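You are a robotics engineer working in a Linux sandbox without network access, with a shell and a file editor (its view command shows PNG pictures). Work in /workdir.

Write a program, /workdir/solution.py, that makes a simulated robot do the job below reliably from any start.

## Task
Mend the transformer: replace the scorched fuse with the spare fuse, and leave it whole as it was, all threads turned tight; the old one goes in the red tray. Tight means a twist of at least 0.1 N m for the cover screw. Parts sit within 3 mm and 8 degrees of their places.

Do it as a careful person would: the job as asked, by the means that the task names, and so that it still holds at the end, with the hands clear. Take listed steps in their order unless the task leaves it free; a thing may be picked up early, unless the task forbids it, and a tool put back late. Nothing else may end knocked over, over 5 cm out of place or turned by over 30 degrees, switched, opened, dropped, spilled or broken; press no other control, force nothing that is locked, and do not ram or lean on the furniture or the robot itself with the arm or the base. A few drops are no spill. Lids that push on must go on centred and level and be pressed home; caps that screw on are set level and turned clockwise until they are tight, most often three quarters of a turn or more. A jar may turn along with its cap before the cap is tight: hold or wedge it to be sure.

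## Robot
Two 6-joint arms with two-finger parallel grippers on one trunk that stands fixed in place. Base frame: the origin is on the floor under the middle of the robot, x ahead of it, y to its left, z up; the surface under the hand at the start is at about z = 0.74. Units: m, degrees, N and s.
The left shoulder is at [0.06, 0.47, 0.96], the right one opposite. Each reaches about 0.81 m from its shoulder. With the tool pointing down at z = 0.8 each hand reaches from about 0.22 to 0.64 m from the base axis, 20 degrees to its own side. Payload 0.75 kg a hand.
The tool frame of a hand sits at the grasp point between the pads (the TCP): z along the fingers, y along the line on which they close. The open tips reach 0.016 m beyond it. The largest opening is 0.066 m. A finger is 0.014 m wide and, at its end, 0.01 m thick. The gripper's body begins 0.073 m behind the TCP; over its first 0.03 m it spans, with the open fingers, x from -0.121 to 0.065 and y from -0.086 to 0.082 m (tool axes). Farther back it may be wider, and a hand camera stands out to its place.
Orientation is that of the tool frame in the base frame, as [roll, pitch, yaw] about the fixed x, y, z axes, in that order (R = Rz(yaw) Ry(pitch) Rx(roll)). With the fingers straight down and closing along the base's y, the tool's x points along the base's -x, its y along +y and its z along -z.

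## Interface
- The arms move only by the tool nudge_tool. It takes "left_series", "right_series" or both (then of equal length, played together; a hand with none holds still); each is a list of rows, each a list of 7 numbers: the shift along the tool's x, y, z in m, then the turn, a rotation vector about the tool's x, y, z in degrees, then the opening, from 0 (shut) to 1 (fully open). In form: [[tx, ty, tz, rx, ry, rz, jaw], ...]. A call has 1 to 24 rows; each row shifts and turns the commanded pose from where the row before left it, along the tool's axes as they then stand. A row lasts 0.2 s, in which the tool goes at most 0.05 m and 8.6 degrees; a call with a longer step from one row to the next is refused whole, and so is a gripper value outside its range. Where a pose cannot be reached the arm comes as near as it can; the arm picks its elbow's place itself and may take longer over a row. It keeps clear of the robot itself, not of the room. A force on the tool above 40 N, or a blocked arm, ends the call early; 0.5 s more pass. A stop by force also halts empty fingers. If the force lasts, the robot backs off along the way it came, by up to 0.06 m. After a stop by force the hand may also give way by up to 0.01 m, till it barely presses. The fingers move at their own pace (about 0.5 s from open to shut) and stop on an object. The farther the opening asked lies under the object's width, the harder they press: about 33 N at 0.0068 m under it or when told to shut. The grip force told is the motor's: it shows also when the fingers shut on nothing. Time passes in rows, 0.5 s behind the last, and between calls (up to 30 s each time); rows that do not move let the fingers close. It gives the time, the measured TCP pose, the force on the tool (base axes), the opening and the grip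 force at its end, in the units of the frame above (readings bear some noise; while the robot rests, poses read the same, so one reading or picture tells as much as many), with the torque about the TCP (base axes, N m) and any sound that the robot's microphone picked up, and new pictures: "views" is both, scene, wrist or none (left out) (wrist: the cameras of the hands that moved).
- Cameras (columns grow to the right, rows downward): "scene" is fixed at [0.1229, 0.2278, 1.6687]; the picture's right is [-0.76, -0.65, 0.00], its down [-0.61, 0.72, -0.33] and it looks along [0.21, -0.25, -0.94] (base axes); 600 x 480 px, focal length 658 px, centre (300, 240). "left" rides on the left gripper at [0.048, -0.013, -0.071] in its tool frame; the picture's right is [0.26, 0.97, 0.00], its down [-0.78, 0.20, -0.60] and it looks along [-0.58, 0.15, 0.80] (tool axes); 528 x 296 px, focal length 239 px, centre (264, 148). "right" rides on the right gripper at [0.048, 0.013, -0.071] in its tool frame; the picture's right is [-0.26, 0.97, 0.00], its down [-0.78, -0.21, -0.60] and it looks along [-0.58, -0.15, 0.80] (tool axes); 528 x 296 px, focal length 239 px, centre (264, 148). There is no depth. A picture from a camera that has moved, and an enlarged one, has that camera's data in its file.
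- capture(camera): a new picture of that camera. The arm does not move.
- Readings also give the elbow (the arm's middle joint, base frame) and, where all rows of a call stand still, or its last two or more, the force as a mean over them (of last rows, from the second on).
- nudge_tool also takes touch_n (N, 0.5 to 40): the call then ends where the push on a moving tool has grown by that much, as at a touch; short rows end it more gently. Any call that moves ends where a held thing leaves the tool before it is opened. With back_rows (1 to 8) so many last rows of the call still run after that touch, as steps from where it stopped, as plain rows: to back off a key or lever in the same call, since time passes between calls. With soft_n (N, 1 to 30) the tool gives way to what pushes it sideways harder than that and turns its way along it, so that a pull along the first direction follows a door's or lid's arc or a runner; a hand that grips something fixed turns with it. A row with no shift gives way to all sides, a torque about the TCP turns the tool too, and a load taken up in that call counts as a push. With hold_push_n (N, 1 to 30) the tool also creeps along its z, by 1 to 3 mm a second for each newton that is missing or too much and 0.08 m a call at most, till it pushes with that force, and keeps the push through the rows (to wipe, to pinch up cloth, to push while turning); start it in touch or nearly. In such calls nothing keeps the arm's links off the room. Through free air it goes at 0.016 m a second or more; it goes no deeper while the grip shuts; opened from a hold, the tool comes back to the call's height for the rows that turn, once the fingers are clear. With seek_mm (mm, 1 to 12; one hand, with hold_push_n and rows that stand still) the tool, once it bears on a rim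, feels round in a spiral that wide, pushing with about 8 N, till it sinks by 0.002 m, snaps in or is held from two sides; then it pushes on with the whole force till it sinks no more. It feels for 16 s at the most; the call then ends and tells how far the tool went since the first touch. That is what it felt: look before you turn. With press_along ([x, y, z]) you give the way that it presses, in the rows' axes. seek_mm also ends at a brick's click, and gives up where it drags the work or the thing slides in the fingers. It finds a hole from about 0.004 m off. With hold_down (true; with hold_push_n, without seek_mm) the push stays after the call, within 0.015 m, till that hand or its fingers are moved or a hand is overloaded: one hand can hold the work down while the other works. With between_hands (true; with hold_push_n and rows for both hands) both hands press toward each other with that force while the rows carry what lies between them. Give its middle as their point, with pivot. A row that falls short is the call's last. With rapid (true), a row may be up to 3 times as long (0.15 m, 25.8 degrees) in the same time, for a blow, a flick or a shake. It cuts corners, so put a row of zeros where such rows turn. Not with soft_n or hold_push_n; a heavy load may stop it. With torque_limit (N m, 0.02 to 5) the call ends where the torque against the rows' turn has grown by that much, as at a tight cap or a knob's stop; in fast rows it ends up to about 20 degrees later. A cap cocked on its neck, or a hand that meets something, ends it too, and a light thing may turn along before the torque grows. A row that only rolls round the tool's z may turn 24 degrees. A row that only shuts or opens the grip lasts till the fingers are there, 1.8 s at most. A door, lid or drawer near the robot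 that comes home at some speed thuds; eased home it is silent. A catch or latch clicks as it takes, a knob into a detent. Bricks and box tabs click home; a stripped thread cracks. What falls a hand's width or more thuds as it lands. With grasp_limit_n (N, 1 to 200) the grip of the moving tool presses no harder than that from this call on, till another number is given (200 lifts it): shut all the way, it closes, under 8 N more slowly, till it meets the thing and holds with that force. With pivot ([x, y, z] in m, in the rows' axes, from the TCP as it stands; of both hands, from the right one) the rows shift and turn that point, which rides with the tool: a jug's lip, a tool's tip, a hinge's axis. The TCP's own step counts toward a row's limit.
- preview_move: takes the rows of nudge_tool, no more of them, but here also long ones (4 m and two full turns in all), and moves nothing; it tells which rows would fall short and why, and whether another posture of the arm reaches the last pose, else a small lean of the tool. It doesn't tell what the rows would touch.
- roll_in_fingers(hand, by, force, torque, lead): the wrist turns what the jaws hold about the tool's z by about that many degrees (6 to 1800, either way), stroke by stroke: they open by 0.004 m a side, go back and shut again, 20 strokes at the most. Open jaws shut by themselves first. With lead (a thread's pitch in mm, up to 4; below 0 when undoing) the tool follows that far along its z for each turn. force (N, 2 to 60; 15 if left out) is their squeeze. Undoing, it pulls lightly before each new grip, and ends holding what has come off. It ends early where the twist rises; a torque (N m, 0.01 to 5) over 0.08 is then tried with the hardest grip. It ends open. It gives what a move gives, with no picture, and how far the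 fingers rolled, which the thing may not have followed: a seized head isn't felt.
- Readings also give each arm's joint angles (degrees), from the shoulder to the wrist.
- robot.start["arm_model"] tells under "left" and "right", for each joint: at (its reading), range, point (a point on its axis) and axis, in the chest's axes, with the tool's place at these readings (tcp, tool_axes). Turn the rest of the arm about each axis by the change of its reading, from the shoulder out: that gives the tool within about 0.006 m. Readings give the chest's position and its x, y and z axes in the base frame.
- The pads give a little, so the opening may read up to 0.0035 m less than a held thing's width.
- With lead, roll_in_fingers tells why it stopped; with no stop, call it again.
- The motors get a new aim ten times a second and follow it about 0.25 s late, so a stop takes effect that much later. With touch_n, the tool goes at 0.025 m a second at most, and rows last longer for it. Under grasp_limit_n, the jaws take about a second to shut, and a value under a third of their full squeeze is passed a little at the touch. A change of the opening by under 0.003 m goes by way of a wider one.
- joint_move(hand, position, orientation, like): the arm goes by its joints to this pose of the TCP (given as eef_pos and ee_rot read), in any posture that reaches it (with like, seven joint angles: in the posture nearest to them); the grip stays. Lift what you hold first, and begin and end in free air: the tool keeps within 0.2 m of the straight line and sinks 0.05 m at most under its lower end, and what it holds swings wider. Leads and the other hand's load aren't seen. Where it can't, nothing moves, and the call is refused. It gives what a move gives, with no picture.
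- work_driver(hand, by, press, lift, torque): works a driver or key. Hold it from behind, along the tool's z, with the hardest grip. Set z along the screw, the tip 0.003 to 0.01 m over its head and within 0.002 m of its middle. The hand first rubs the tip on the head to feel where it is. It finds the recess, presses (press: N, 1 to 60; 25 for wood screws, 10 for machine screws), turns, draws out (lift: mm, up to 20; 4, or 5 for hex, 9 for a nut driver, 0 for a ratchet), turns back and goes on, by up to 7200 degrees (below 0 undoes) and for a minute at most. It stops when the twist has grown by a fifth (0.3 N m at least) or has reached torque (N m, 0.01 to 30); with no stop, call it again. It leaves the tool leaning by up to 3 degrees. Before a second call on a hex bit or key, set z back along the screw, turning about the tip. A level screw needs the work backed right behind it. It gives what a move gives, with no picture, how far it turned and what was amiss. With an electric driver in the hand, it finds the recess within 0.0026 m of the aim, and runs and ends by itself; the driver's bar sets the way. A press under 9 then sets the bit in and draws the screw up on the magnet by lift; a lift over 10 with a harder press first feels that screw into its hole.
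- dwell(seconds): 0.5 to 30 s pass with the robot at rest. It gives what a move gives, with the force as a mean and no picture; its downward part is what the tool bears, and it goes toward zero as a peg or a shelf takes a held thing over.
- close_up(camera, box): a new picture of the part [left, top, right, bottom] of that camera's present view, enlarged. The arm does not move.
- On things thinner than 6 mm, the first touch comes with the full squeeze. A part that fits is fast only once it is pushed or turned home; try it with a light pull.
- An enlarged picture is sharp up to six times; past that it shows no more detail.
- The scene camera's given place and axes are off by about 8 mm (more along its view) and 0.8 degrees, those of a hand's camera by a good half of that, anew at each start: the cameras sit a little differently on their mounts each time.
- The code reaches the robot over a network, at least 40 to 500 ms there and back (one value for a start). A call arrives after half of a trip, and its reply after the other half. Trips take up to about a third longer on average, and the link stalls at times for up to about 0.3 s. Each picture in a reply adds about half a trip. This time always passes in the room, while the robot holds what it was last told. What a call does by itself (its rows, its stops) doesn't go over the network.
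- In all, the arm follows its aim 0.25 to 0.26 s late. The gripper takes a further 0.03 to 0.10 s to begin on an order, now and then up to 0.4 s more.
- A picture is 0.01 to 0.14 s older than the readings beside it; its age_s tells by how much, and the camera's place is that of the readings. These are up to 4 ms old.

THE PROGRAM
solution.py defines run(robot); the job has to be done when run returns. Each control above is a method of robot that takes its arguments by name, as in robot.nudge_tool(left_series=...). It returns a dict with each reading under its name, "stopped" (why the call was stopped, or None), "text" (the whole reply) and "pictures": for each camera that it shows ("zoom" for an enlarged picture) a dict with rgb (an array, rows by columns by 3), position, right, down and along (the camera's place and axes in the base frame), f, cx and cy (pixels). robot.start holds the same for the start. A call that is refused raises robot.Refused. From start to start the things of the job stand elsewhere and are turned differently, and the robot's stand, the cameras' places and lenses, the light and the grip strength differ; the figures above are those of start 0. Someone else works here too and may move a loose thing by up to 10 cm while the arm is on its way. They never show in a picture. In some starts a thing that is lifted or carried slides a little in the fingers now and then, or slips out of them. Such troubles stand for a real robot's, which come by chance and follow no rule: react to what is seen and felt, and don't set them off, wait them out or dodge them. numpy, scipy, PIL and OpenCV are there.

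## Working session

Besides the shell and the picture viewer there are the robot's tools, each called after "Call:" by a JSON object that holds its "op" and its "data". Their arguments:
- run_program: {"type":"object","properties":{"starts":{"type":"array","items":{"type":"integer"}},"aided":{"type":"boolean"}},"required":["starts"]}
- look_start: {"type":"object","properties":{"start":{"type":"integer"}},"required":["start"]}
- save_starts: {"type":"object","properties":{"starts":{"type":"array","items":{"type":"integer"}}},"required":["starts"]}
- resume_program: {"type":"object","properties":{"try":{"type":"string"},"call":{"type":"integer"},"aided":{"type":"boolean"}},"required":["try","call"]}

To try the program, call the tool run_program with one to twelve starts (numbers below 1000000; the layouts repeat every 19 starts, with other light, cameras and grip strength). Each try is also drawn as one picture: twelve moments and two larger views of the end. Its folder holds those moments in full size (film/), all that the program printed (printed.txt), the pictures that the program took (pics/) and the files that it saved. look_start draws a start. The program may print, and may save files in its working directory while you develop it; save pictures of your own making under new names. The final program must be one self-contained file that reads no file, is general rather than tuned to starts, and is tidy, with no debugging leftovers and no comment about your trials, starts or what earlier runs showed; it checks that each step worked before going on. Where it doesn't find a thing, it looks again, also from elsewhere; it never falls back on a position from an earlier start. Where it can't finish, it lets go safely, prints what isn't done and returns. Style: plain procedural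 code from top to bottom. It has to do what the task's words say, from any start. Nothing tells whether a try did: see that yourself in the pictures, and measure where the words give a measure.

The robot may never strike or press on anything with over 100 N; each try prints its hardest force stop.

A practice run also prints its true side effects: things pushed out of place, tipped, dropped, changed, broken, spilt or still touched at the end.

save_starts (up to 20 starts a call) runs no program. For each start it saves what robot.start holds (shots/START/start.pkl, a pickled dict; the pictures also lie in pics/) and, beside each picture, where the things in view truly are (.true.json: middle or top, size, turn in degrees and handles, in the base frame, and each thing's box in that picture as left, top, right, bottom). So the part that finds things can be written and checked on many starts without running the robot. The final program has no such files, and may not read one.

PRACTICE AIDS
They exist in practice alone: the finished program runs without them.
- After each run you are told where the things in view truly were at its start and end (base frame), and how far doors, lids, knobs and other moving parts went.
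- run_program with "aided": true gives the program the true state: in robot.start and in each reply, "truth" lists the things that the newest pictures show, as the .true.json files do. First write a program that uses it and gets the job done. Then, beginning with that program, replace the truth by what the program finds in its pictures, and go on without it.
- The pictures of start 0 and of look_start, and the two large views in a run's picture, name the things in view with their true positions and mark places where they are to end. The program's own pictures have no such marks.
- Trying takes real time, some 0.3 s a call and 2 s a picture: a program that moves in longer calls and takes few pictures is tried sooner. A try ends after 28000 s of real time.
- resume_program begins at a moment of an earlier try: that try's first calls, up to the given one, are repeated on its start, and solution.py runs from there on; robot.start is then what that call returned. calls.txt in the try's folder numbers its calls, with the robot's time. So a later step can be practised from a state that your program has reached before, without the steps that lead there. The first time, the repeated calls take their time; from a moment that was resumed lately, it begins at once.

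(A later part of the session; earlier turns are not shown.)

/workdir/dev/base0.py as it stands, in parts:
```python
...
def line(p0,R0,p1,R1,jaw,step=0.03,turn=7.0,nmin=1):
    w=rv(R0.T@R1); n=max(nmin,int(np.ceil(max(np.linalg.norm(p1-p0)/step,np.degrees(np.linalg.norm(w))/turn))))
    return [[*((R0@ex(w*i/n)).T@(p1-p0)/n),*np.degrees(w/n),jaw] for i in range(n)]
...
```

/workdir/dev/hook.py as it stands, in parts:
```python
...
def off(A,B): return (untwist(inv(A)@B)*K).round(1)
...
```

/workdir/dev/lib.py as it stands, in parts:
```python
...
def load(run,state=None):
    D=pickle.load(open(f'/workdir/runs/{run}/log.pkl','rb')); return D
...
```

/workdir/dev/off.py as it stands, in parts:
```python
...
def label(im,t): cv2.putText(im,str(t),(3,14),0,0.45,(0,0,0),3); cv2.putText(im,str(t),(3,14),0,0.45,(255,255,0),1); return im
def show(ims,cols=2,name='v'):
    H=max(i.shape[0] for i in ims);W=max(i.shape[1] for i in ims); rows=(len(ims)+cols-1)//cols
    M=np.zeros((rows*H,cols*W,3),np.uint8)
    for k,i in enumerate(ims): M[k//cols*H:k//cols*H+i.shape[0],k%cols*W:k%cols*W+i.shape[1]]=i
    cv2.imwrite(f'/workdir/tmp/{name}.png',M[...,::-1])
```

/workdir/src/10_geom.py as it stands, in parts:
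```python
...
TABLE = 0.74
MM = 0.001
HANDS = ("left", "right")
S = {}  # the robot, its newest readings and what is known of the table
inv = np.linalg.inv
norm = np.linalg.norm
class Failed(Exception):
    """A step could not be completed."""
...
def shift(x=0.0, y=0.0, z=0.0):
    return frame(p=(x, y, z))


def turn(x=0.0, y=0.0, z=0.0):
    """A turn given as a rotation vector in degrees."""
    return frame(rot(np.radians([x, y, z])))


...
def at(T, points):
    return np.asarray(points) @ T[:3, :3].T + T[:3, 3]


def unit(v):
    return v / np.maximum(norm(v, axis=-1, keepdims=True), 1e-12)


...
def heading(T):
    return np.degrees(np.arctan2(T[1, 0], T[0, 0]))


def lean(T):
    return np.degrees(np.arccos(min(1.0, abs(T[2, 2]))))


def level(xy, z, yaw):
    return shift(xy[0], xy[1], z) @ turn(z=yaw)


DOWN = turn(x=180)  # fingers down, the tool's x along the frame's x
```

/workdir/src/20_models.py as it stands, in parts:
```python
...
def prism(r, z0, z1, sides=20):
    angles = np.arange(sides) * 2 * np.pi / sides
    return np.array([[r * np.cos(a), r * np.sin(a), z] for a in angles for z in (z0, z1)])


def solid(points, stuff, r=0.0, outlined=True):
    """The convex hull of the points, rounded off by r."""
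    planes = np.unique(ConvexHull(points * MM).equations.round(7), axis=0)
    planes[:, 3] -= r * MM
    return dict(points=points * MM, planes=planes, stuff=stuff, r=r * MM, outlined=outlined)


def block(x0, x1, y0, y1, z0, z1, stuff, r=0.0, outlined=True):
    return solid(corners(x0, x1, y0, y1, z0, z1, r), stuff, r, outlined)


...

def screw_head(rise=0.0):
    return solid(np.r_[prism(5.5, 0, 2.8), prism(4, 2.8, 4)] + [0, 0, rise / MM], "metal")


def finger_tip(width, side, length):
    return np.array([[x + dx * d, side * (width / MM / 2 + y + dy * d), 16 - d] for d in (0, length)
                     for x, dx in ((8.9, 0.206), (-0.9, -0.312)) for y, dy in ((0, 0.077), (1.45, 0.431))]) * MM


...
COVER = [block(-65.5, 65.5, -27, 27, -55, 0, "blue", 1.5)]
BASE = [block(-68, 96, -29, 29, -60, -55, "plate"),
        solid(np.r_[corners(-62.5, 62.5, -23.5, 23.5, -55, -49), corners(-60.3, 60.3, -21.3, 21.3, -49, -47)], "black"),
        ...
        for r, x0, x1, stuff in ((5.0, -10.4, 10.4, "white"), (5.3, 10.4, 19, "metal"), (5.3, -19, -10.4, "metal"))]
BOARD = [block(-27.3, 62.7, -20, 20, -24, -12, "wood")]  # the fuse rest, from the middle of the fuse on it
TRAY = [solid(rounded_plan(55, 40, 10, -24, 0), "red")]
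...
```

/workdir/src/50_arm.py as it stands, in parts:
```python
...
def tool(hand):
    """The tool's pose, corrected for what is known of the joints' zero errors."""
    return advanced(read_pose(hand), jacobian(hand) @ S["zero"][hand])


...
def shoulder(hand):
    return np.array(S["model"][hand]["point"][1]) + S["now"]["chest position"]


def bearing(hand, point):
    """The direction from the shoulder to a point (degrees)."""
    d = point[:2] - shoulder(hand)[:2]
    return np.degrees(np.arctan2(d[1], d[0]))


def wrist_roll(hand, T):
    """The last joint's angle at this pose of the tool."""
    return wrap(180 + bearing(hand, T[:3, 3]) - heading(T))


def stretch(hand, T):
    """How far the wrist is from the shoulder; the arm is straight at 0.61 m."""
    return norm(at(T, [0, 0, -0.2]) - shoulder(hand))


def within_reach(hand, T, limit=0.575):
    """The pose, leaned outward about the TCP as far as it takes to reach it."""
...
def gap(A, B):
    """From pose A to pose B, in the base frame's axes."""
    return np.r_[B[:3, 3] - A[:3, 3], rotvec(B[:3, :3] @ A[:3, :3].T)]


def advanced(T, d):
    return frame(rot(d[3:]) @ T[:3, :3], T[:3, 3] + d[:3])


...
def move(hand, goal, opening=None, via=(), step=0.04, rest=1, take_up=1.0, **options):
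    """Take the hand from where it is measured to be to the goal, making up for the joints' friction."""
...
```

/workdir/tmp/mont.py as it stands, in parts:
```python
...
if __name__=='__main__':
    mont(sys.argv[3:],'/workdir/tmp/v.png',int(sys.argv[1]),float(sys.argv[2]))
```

```bash
cd /workdir && grep -h preview runs/01[567]*/out.txt | cut -c1-150 | sed 's/^[0-9]* //' | sort | uniq -c | sort -rn | head -5; ls runs/013_start4/pics | tr '\n' ' '; echo; ls runs/014_start4/pics | tr '\n' ' '; echo;  ls runs/018_start4/film | tr '\n' ' '
```

```text
     19 preview 1 every row is in reach
     19 preview -1 every row is in reach
076_right.json 076_right.png 082_right.json 082_right.png 084_right.json 084_right.png 085_right.json 085_right.png 086_right.json 086_right.png 
077_right.json 077_right.png 083_right.json 083_right.png 090_right.json 090_right.png 096_right.json 096_right.png 101_right.json 101_right.png 108_right.json 108_right.png 109_right.json 109_right.png 110_right.json 110_right.png 112_right.json 112_right.png 114_right.json 114_right.png 115_right.json 115_right.png 117_right.json 117_right.png 120_right.json 120_right.png 121_zoom.json 121_zoom.png 122_zoom.json 122_zoom.png 125_right.json 125_right.png 126_zoom.json 126_zoom.png 127_zoom.json 127_zoom.png 129_right.json 129_right.png 130_zoom.json 130_zoom.png 131_zoom.json 131_zoom.png 134_right.json 134_right.png 135_zoom.json 135_zoom.png 137_zoom.json 137_zoom.png 139_right.json 139_right.png 140_zoom.json 140_zoom.png 141_zoom.json 141_zoom.png 143_right.json 143_right.png 144_zoom.json 144_zoom.png 145_zoom.json 145_zoom.png 148_right.json 148_right.png 149_zoom.json 149_zoom.png 150_zoom.json 150_zoom.png 
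00_117s.png 01_123s.png 02_129s.png 03_136s.png 04_144s.png 05_153s.png 06_173s.png 07_183s.png 08_193s.png 09_204s.png 10_215s.png 11_224s.png 
```

```bash
cd /workdir && cat > tmp/m2.py <<'E'
import cv2,sys,numpy as np
cols=int(sys.argv[1]); w=int(sys.argv[2]); ims=[]
for f in sys.argv[3:]:
    i=cv2.imread(f); i=cv2.resize(i,(w,int(w*i.shape[0]/i.shape[1])),interpolation=cv2.INTER_AREA); cv2.putText(i,f.split('/')[-1][:-4],(3,12),0,0.4,(0,255,255)); ims.append(i)
H=max(i.shape[0] for i in ims); M=np.zeros(((len(ims)+cols-1)//cols*H,cols*w,3),np.uint8)
for k,i in enumerate(ims): M[k//cols*H:k//cols*H+i.shape[0],k%cols*w:k%cols*w+w]=i
cv2.imwrite('/workdir/tmp/v.png',M)
E
p=runs/014_start4/pics; python3 tmp/m2.py 3 420 $p/077_right.png $p/096_right.png $p/110_right.png $p/115_right.png $p/117_right.png runs/013_start4/pics/086_right.png
```

```text
(no output)
```

View /workdir/tmp/v.png

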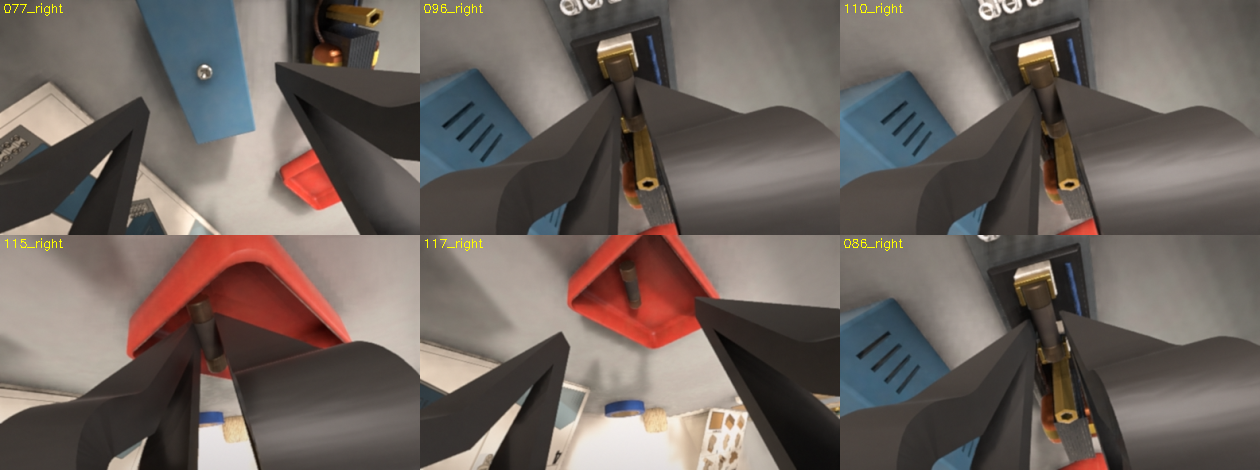

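```bash
cd /workdir && python3 - <<'E'
s=open('src/20_models.py').read()
s=s.replace('''def screw_head(rise=0.0):
    return solid(np.r_[prism(5.5, 0, 2.8), prism(4, 2.8, 4)] + [0, 0, rise / MM], "metal")
''','''def placed(model, T, **changes):
    return [dict(part, points=at(T, part["points"]), planes=part["planes"] @ inv(T), **changes) for part in model]
''')
s=s.replace('''BASE = [block(-68''','''HEAD = [solid(np.r_[prism(5.5, 0, 2.8), prism(4, 2.8, 4)], "metal")]  # of the cover screw
BASE = [block(-68''')
s=s.replace('''BOARD = [''','''SCORCHED = [solid(prism(5.2, -19, 19)[:, [2, 0, 1]], "black")]
BOARD = [''')
open('src/20_models.py','w').write(s)
E
cat > src/60_plan.py <<'E'
# ---------------------------------------------------------------- keeping clear of things

# Boxes round each thing, in its own frame: x from, x to, half the width, height above the table
BOXES = {"base": [(-0.068, 0.096, 0.029, 0.06)],
         "cover": [(-0.066, 0.066, 0.027, 0.062)],
         "tray": [(-0.055, 0.055, 0.04, 0.024)],
         "rest": [(-0.028, 0.063, 0.02, 0.03)],
         "stand": [(-0.04, 0.04, 0.04, 0.066), (-0.022, 0.022, 0.022, 0.215)],
         "spare": [(-0.019, 0.019, 0.006, 0.011)],
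         "scorched": [(-0.019, 0.019, 0.006, 0.011)]}
OUTLINE = np.array([(-121, -25), (-121, 25), (-30, 86), (30, 86), (65, 35), (65, -35), (30, -86), (-30, -86)]) * MM
BODY = np.array([[*scale * (a + t * (b - a)), -z] for a, b in zip(OUTLINE, np.roll(OUTLINE, 1, 0)) for t in (0, 0.33, 0.67)
                 for scale, z in ((0.6, 0.073), (1, 0.073), (1, 0.12), (1, 0.17))])
FINGERS = np.vstack([finger_tip(0.026, side, length) for side in (1, -1) for length in (30, 60)])
COVER_RIM = np.array([[x, y, -55] for x in np.linspace(-66, 66, 7) for y in (-27, 0, 27)]) * MM
NOTHING = np.zeros((0, 3))


def room(points, ignore=()):
    """The least distance from the points to the things on the table."""
    least = 1.0
    for name, X in S["place"].items():
        if name not in ignore:
            x, y, z = at(inv(level(X[:2, 3], TABLE, heading(X))), points).T
            for x0, x1, half, top in BOXES[name]:
                out = np.c_[np.maximum(x0 - x, x - x1), abs(y) - half, z - top]
                least = min(least, (norm(out.clip(0), axis=1) + out.max(1).clip(None, 0)).min())
    return least


def arm_points(hand, T, load=NOTHING):
    """Points on the gripper, on its load and under the forearm."""
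    wrist, root = at(T, [0, 0, -0.2]), shoulder(hand)
    along = unit(wrist - root)
    bend = np.sqrt(max(0.0, 0.306 ** 2 - (stretch(hand, T) / 2) ** 2))
    elbow = (wrist + root) / 2 + bend * unit([0, 0, 1] - along[2] * along)
    forearm = wrist + np.linspace(0, 1, 8)[:, None] * (elbow - wrist) - [0, 0, 0.04]
    return np.r_[at(T, np.r_[BODY, FINGERS, load]), forearm]


def ease(hand, T, ignore=()):
    """The hand's room at a pose, less a toll for a stretched arm and a wound-up wrist; below 0 it is no use."""
    reach, roll = stretch(hand, T), abs(wrist_roll(hand, T))
    if reach > 0.592 or roll > 150:
        return -reach - roll / 1000
    return min(room(arm_points(hand, T), ignore), 0.04) - 0.4 * max(0.0, reach - 0.555) - roll * 3e-5


def best_grip(hand, name, grip, ignore=()):
    """The grip (the tool's pose in the thing's frame) or its half-turned twin, whichever comes easier."""
    return max((grip, turn(z=180) @ grip), key=lambda G: ease(hand, S["place"][name] @ G, (name, *ignore)))


def fuse_grip(pitch=0):
    """Fingers across the fuse's middle; a pitch leans the wrist back along the fuse for more reach."""
    return DOWN @ turn(y=-pitch) @ shift(-pitch * 0.13 * MM, 0, -11.5 * MM)


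COVER_GRIP = shift(z=-3 * MM) @ DOWN


def free_spots():
    """Points among and in front of the things, where there is sure to be table."""
    known = np.array([S["place"][name][:2, 3] for name in ("base", "tray", "rest", "stand")])
    near = min(known[:, 0].min(), 0.34)
    hull = cv2.convexHull(np.r_[known, np.c_[np.full(4, near), known[:, 1]]].astype(np.float32))
    grid = [(x, y) for x in np.arange(max(near, 0.23) + MM, 0.7, 0.015) for y in np.arange(-0.6, 0.6, 0.015)]
    return [xy for xy in grid if cv2.pointPolygonTest(hull, xy, False) >= 0], near


def parking_place(hand, grip):
    """Where to stand the cover: with room round it, close to the base and out of the other hand's way."""
    spots, near = free_spots()
    base, tray = (S["place"][name][:2, 3] for name in ("base", "tray"))
    held, options = heading(S["place"]["cover"]), []
    for xy in spots:
        for swing in range(-90, 91, 15):
            X = level(xy, TABLE + 55 * MM, held + swing)
            rim = at(X, COVER_RIM)
            if rim[:, 0].min() > near - 0.028:
                toll = 0.04 * norm(xy - base) + 0.06 * max(0.0, 0.25 - norm(xy - tray)) + 3e-5 * abs(swing)
                options.append((min(room(rim, ["cover"]), 0.045) - toll, toll, X))
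    options.sort(key=lambda option: -option[0])
    rated = [(min(score, ease(hand, X @ grip, ["cover"]) + 0.005 - toll), X) for score, toll, X in options[:600]]
    say("parking", max(r[0] for r in rated), len(options))  #D
    return max(rated, key=lambda option: option[0])[1]


def relay_place(hand, other, pitch, name):
    """Where a fuse can lie for one hand to take it upright and the other at the pitch: (ease, pose)."""
    best = (-9.0, None)
    for xy in free_spots()[0]:
        if room(np.array([[*xy, TABLE]]), [name]) > 0.025 and norm(xy - shoulder(hand)[:2]) < 0.59:
            for swing in (0, 30, -30):
                X = level(xy, TABLE + 5.3 * MM, bearing(other, np.array(xy)) + 180 + swing)
                score = ease(other, X @ fuse_grip(pitch), [name])
                if score > best[0]:
                    score = min(score, max(ease(hand, X @ turn(z=flip) @ fuse_grip(), [name]) for flip in (0, 180)))
                    best = max(best, (score, X), key=lambda option: option[0])
    return best


def release_pose(hand, held):
    """The easiest pose from which a fuse, held so, drops well inside the tray: (ease, pose)."""
    tray, options = S["place"]["tray"], []
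    for x, y in [(x, y) for x in (0, -0.022, 0.022) for y in (0, -0.01, 0.01)]:
        point = at(tray, [x, y, 6 * MM])
        for roll in (0, -30, 30, -60, 60):
            for limit in (0.56, 0.575, 0.588):
                upright = level(point[:2], point[2], bearing(hand, point) + 180 - roll) @ DOWN
                T = within_reach(hand, upright, limit - 0.01) @ shift(*-held[:3, 3])
                options.append((ease(hand, T, ["tray", "scorched"]) - 0.3 * np.hypot(x, y) - 2e-4 * lean(T), T))
    return max(options, key=lambda option: option[0])


def raised(T, z):
    return shift(z=max(0.0, z - T[2, 3])) @ T


def crossing(hand, A, B):
    """Poses from A to B, with the wrist turning the way that its range allows."""
    swing = bearing(hand, B[:3, 3]) - bearing(hand, A[:3, 3]) + wrist_roll(hand, A) - wrist_roll(hand, B)
    first, last = (gap(level(T[:2, 3], T[2, 3], heading(T)) @ DOWN, T) for T in (A, B))
    poses = []
    for t in np.linspace(0, 1, int(max(norm(B[:3, 3] - A[:3, 3]) / 0.038, abs(swing) / 7.5)) + 2):
        p = A[:3, 3] + t * (B[:3, 3] - A[:3, 3])
        upright = level(p[:2], p[2], heading(A) + t * swing) @ DOWN
        poses.append(within_reach(hand, advanced(upright, first + t * (last - first)), 0.588))
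    return poses


def travel(hand, goal, opening=None, load=NOTHING, ignore=()):
    """Up, across and down to the goal, no higher than the things on the way make it needful."""
    routes = []
    for z in np.arange(0.80, 1.03, 0.02):
        route = crossing(hand, raised(tool(hand), z), raised(goal, z))
        space = min(room(arm_points(hand, T, load), ignore) for T in route)
        routes.append((min(space, 0.025) - 0.03 * z, route))
        if space >= 0.025:
            break
    route = max(routes, key=lambda option: option[0])[1]
    say("travel", hand, goal[:3, 3], "z", min(T[2, 3] for T in route), "room", max(r[0] for r in routes) + 0.024)  #D
    if norm(route[-1][:3, 3] - goal[:3, 3]) < MM:
        route = route[:-1]
    if move(hand, within_reach(hand, goal, 0.594), opening, via=route):
        raise Failed(f"the {hand} arm was stopped on its way: {S['now']['stopped']}")


def stand_by(hand):
    point = np.array([0.25, 0.36 if hand == "left" else -0.36])
    travel(hand, level(point, 1.05, bearing(hand, point) + 180) @ DOWN)

E
cat > tmp/plan.py <<'E'
exec(open('/workdir/dev/off.py').read())
A=pickle.load(open('/workdir/tmp/all.pkl','rb'))
st=pickle.load(open('/workdir/runs/016_start19/log.pkl','rb'))['start']
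def say(*a): pass
S.update(now=st,model=st['arm_model'])
ims=[]
def P(p): return (int(150-p[1]*300),int(215-p[0]*300))
def poly(im,X,b,col): cv2.polylines(im,[np.array([P(at(X,[x,y,0])) for x,y in((b[0],-b[2]),(b[1],-b[2]),(b[1],b[2]),(b[0],b[2]))])],True,col,1,cv2.LINE_AA)
for r in sorted(A,key=lambda r:int(r.split('start')[1])):
    T=A[r][0]; im=np.full((170,300,3),255,np.uint8); t0=time.time()
    g=lambda n:[level(t['centre'][:2],t['centre'][2],t['yaw']) for k,t in T.items() if n in k][0]
    S['place']=dict(cover=shift(z=0.028)@g('blue'),base=shift(z=0.028)@g('blue'),tray=shift(z=0.012)@g('red tray'),rest=g('spare'),spare=g('spare'),stand=g('stand'))
    X=S['place']['cover']; F=S['place']['spare']
    can=[h for h in HANDS if stretch(h,X@DOWN)<0.535]
    h=min(can,key=lambda h:stretch(h,F@DOWN)) if can else min(HANDS,key=lambda h:stretch(h,X@DOWN)); o=HANDS[h=='left']
    G=best_grip(h,'cover',COVER_GRIP,['base']); e0=ease(h,X@G,['cover','base']); C=parking_place(h,G); S['place']['cover']=C
    out=f"{int(r[-2:])%19} {h[0]} stretch {stretch(h,X@G):.3f} ease {e0*1e3:.0f} park room {room(at(C,COVER_RIM),['cover'])*1e3:.0f} ease {ease(h,C@G,['cover'])*1e3:.0f}"
    e,R=release_pose(h,shift(z=0.012)); out+=f" | tray {e*1e3:.0f} lean {lean(R):.0f}"
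    if e<0.005:
        e,p,Q=max([(relay_place(h,o,p,'scorched')[0]-2e-4*p,p,relay_place(h,o,p,'scorched')[1]) for p in(0,10,20)],key=lambda x:x[0]); out+=f" relay {e*1e3:.0f} p{p} {release_pose(o,shift(z=0.012))[0]*1e3:.0f}"; poly(im,Q,BOXES['spare'][0],(0,0,0))
    e=ease(h,F@best_grip(h,'spare',fuse_grip(),['rest']),['spare','rest']); out+=f" | spare {e*1e3:.0f}"
    if e<0.01:
        L=[]
        for c in HANDS:
            for p in (0,10,20,30):
                e1=ease(c,F@best_grip(c,'spare',fuse_grip(p),['rest']),['spare','rest'])
                if e1>0: e2,Q=relay_place(h,c,p,'spare'); L.append((min(e1,e2)-4e-4*p,c,p,Q,e1,e2))
        e,c,p,Q,e1,e2=max(L,key=lambda x:x[0]); out+=f" relay {c[0]} p{p} {e1*1e3:.0f} {e2*1e3:.0f}"; poly(im,Q,BOXES['spare'][0],(255,0,255))
    for n,col in dict(base=(0,0,0),cover=(0,0,255),tray=(255,0,0),rest=(150,100,0),stand=(255,150,0)).items(): poly(im,S['place'][n],BOXES[n][0],col)
    cv2.line(im,P((0.2,-1)),P((0.2,1)),(180,180,180)); print(out,f'{time.time()-t0:.0f}s')
    ims.append(label(im,int(r[-2:])%19))
show(ims,5)
E
OMP_NUM_THREADS=1 python3 tmp/plan.py
```

```text
0 l stretch 0.511 ease 39 park room 13 ease 16 | tray 38 lean 7 | spare 39 2s
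1 r stretch 0.501 ease 38 park room 51 ease 38 | tray 15 lean 42 | spare -655 relay r p20 27 36 5s
2 r stretch 0.386 ease 39 park room 18 ease 17 | tray 40 lean 0 | spare 27 2s
3 r stretch 0.460 ease 40 park room 27 ease 27 | tray 32 lean 28 | spare -685 relay l p0 28 32 5s
4 r stretch 0.495 ease 40 park room 49 ease 39 | tray 14 lean 40 | spare -689 relay l p0 39 28 6s
5 r stretch 0.579 ease 28 park room 49 ease 38 | tray 10 lean 45 | spare 26 3s
6 r stretch 0.358 ease 38 park room 23 ease 23 | tray 39 lean 0 | spare -638 relay r p20 39 34 4s
7 r stretch 0.567 ease 35 park room 46 ease 39 | tray 19 lean 33 | spare -657 relay l p10 35 37 5s
8 r stretch 0.492 ease 39 park room 28 ease 10 | tray 40 lean 0 | spare -727 relay l p0 39 -2 3s
9 r stretch 0.392 ease 38 park room 17 ease 12 | tray 35 lean 7 | spare -609 relay r p10 34 10 3s
10 r stretch 0.358 ease 39 park room -2 ease 4 | tray 40 lean 0 | spare 40 1s
11 r stretch 0.551 ease 39 park room 30 ease 24 | tray 40 lean 0 | spare -640 relay l p10 39 11 3s
12 r stretch 0.317 ease 39 park room 27 ease 29 | tray 40 lean 0 | spare -666 relay l p0 38 39 4s
13 r stretch 0.278 ease 38 park room 46 ease 38 | tray 38 lean 12 | spare 40 4s
14 r stretch 0.528 ease 39 park room 46 ease 40 | tray 33 lean 37 | spare -726 relay l p0 39 25 4s
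15 r stretch 0.434 ease 30 park room 23 ease 39 | tray 39 lean 4 | spare 27 2s
16 l stretch 0.534 ease 40 park room 63 ease 39 | tray 40 lean 0 | spare 38 2s
17 r stretch 0.463 ease 40 park room 18 ease 17 | tray 30 lean 32 | spare -620 relay r p10 25 10 3s
18 r stretch 0.424 ease 38 park room 52 ease 39 | tray 39 lean 6 | spare 34 3s
```

View /workdir/tmp/v.png

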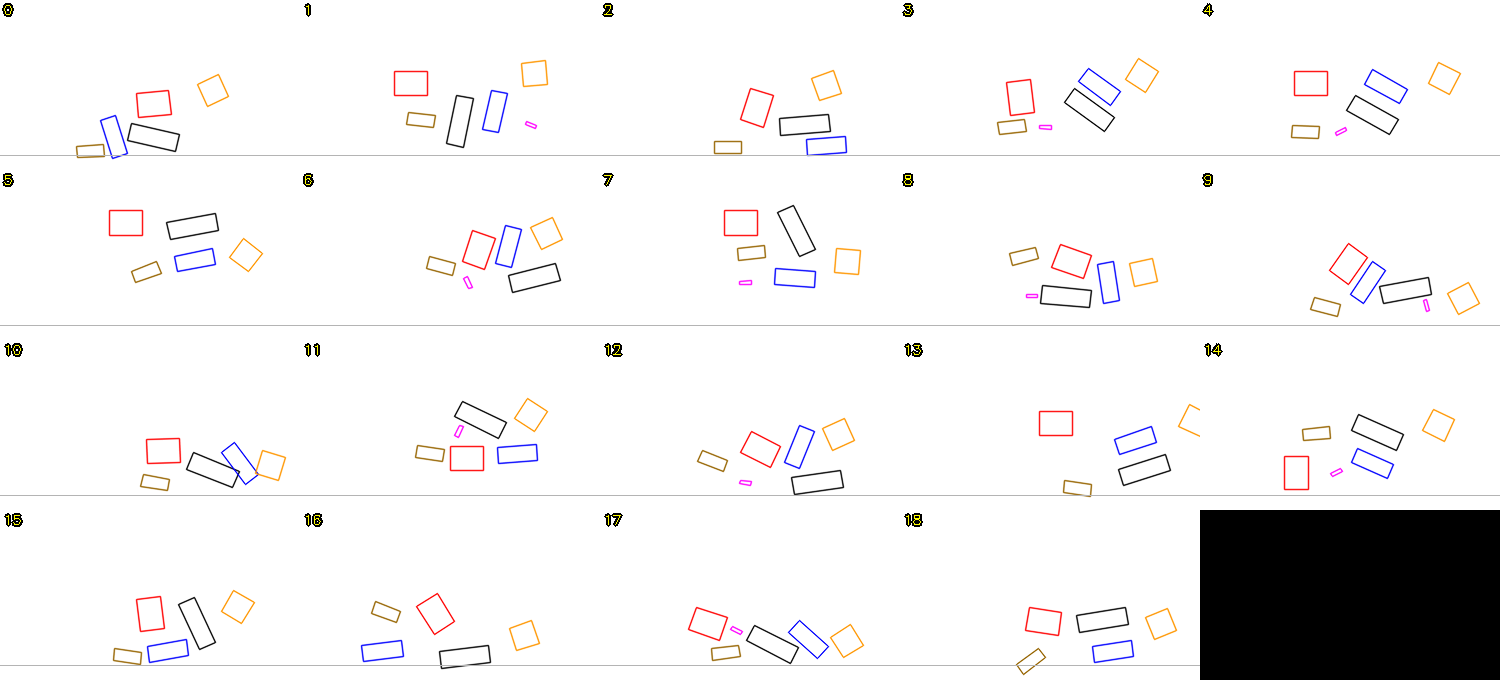

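```bash
cd /workdir && python3 - <<'E'
s=open('src/60_plan.py').read()
a=s.index('def free_spots'); b=s.index('def release_pose')
s=s[:a]+'''def free_spots(hand):
    """Points in the hand's reach on the strip of table that the things stand on, and the strip's limits."""
    xs = [at(S["place"][name], [x, y, 0])[0] for name in ("base", "tray", "rest")
          for x0, x1, half, _ in BOXES[name] for x in (x0, x1) for y in (half, -half)]
    near, far = np.clip(min(xs), 0.21, 0.31), max(xs)
    grid = np.array([(x, y) for x in np.arange(near + 0.02, far - 0.02, 0.01) for y in np.arange(-0.5, 0.5, 0.015)])
    reach = norm(grid - shoulder(hand)[:2], axis=1)
    return grid[(reach > 0.25) & (reach < 0.59)], near, far


def parking_place(hand, grip):
    """Where to stand the cover: with room round it, close to the base and out of the way of the fuses."""
    spots, near, far = free_spots(hand)
    base, tray = (S["place"][name][:2, 3] for name in ("base", "tray"))
    options = []
    for xy in spots:
        if room(np.array([[*xy, TABLE]]), ["cover"]) < 0.035:
            continue
        for swing in range(-90, 91, 15):
            X = level(xy, TABLE + 55 * MM, heading(S["place"]["cover"]) + swing)
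            rim = at(X, COVER_RIM)
            if near - 0.005 < rim[:, 0].min() and rim[:, 0].max() < far + 0.01:
                toll = 0.04 * norm(xy - base) + 0.06 * max(0.0, 0.25 - norm(xy - tray)) + 3e-5 * abs(swing)
                options.append((min(room(rim, ["cover"]), 0.045) - toll, toll, X))
    options.sort(key=lambda option: -option[0])
    rated = [(min(score, ease(hand, X @ grip, ["cover"]) + 0.005 - toll), X) for score, toll, X in options[:1000]]
    if not rated:
        raise Failed("there is no room to put the cover down")
    say("parking", max(r[0] for r in rated), len(options))  #D
    return max(rated, key=lambda option: option[0])[1]


def relay_place(hand, other, pitch, name):
    """Where a fuse can lie for one hand to take it upright and the other at the pitch: (ease, pose)."""
    best, base = (-9.0, None), S["place"]["base"][:2, 3]
    for xy in free_spots(hand)[0]:
        toll = 0.02 * norm(xy - base) + 0.5 * max(0.0, 0.055 - room(np.array([[*xy, TABLE]]), [name]))
        if 0.04 - toll > best[0] and norm(xy - shoulder(other)[:2]) < 0.7:
            for swing in (0, 30, -30):
                X = level(xy, TABLE + 5.3 * MM, bearing(other, xy) + 180 + swing)
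                score = ease(other, X @ fuse_grip(pitch), [name])
                if score - toll > best[0]:
                    score = min(score, max(ease(hand, X @ turn(z=flip) @ fuse_grip(), [name]) for flip in (0, 180)))
                    best = max(best, (score - toll, X), key=lambda option: option[0])
    return best


'''+s[b:]
open('src/60_plan.py','w').write(s)
E
sed -i 's/    for n,col in dict(base/    poly(im,g("leaflet")@turn(z=0),(-.21,.21,.096),(0,160,0)) if any("leaflet" in k for k in T) else 0\n    for n,col in dict(base/' tmp/plan.py; OMP_NUM_THREADS=1 python3 tmp/plan.py
```

```text
0 l stretch 0.511 ease 39 park room 49 ease 39 | tray 38 lean 7 | spare 34 5s
1 r stretch 0.501 ease 38 park room 49 ease 38 | tray 15 lean 42 | spare -655 relay r p20 27 35 18s
2 r stretch 0.386 ease 39 park room 44 ease 38 | tray 40 lean 0 | spare 27 4s
3 r stretch 0.460 ease 40 park room 43 ease 38 | tray 32 lean 28 | spare -685 relay l p0 28 30 10s
4 r stretch 0.495 ease 40 park room 48 ease 39 | tray 14 lean 40 | spare -689 relay l p0 39 26 10s
5 r stretch 0.579 ease 28 park room 44 ease 38 | tray 10 lean 45 | spare 26 6s
6 r stretch 0.358 ease 38 park room 62 ease 40 | tray 40 lean 0 | spare -638 relay r p20 39 36 8s
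7 r stretch 0.567 ease 35 park room 46 ease 38 | tray 19 lean 33 | spare -657 relay l p10 35 35 12s
8 r stretch 0.492 ease 39 park room 51 ease 39 | tray 40 lean 0 | spare -727 relay l p0 39 -1 11s
9 r stretch 0.392 ease 38 park room 45 ease 38 | tray 38 lean 11 | spare -609 relay r p10 34 34 19s
10 r stretch 0.358 ease 39 park room 27 ease 38 | tray 40 lean 0 | spare 40 1s
11 r stretch 0.551 ease 39 park room 57 ease 38 | tray 40 lean 0 | spare -640 relay r p20 39 33 17s
12 r stretch 0.317 ease 39 park room 52 ease 37 | tray 40 lean 0 | spare -666 relay l p0 38 35 9s
13 r stretch 0.278 ease 38 park room 44 ease 38 | tray 38 lean 12 | spare 40 8s
14 r stretch 0.528 ease 39 park room 47 ease 40 | tray 33 lean 37 | spare -726 relay l p10 39 30 13s
15 r stretch 0.434 ease 30 park room 48 ease 40 | tray 39 lean 4 | spare 27 5s
16 l stretch 0.534 ease 40 park room 68 ease 39 | tray 40 lean 0 | spare 38 5s
17 r stretch 0.463 ease 40 park room 43 ease 40 | tray 30 lean 32 | spare -620 relay r p10 25 32 16s
18 r stretch 0.424 ease 38 park room 49 ease 39 | tray 39 lean 6 | spare 34 3s
```

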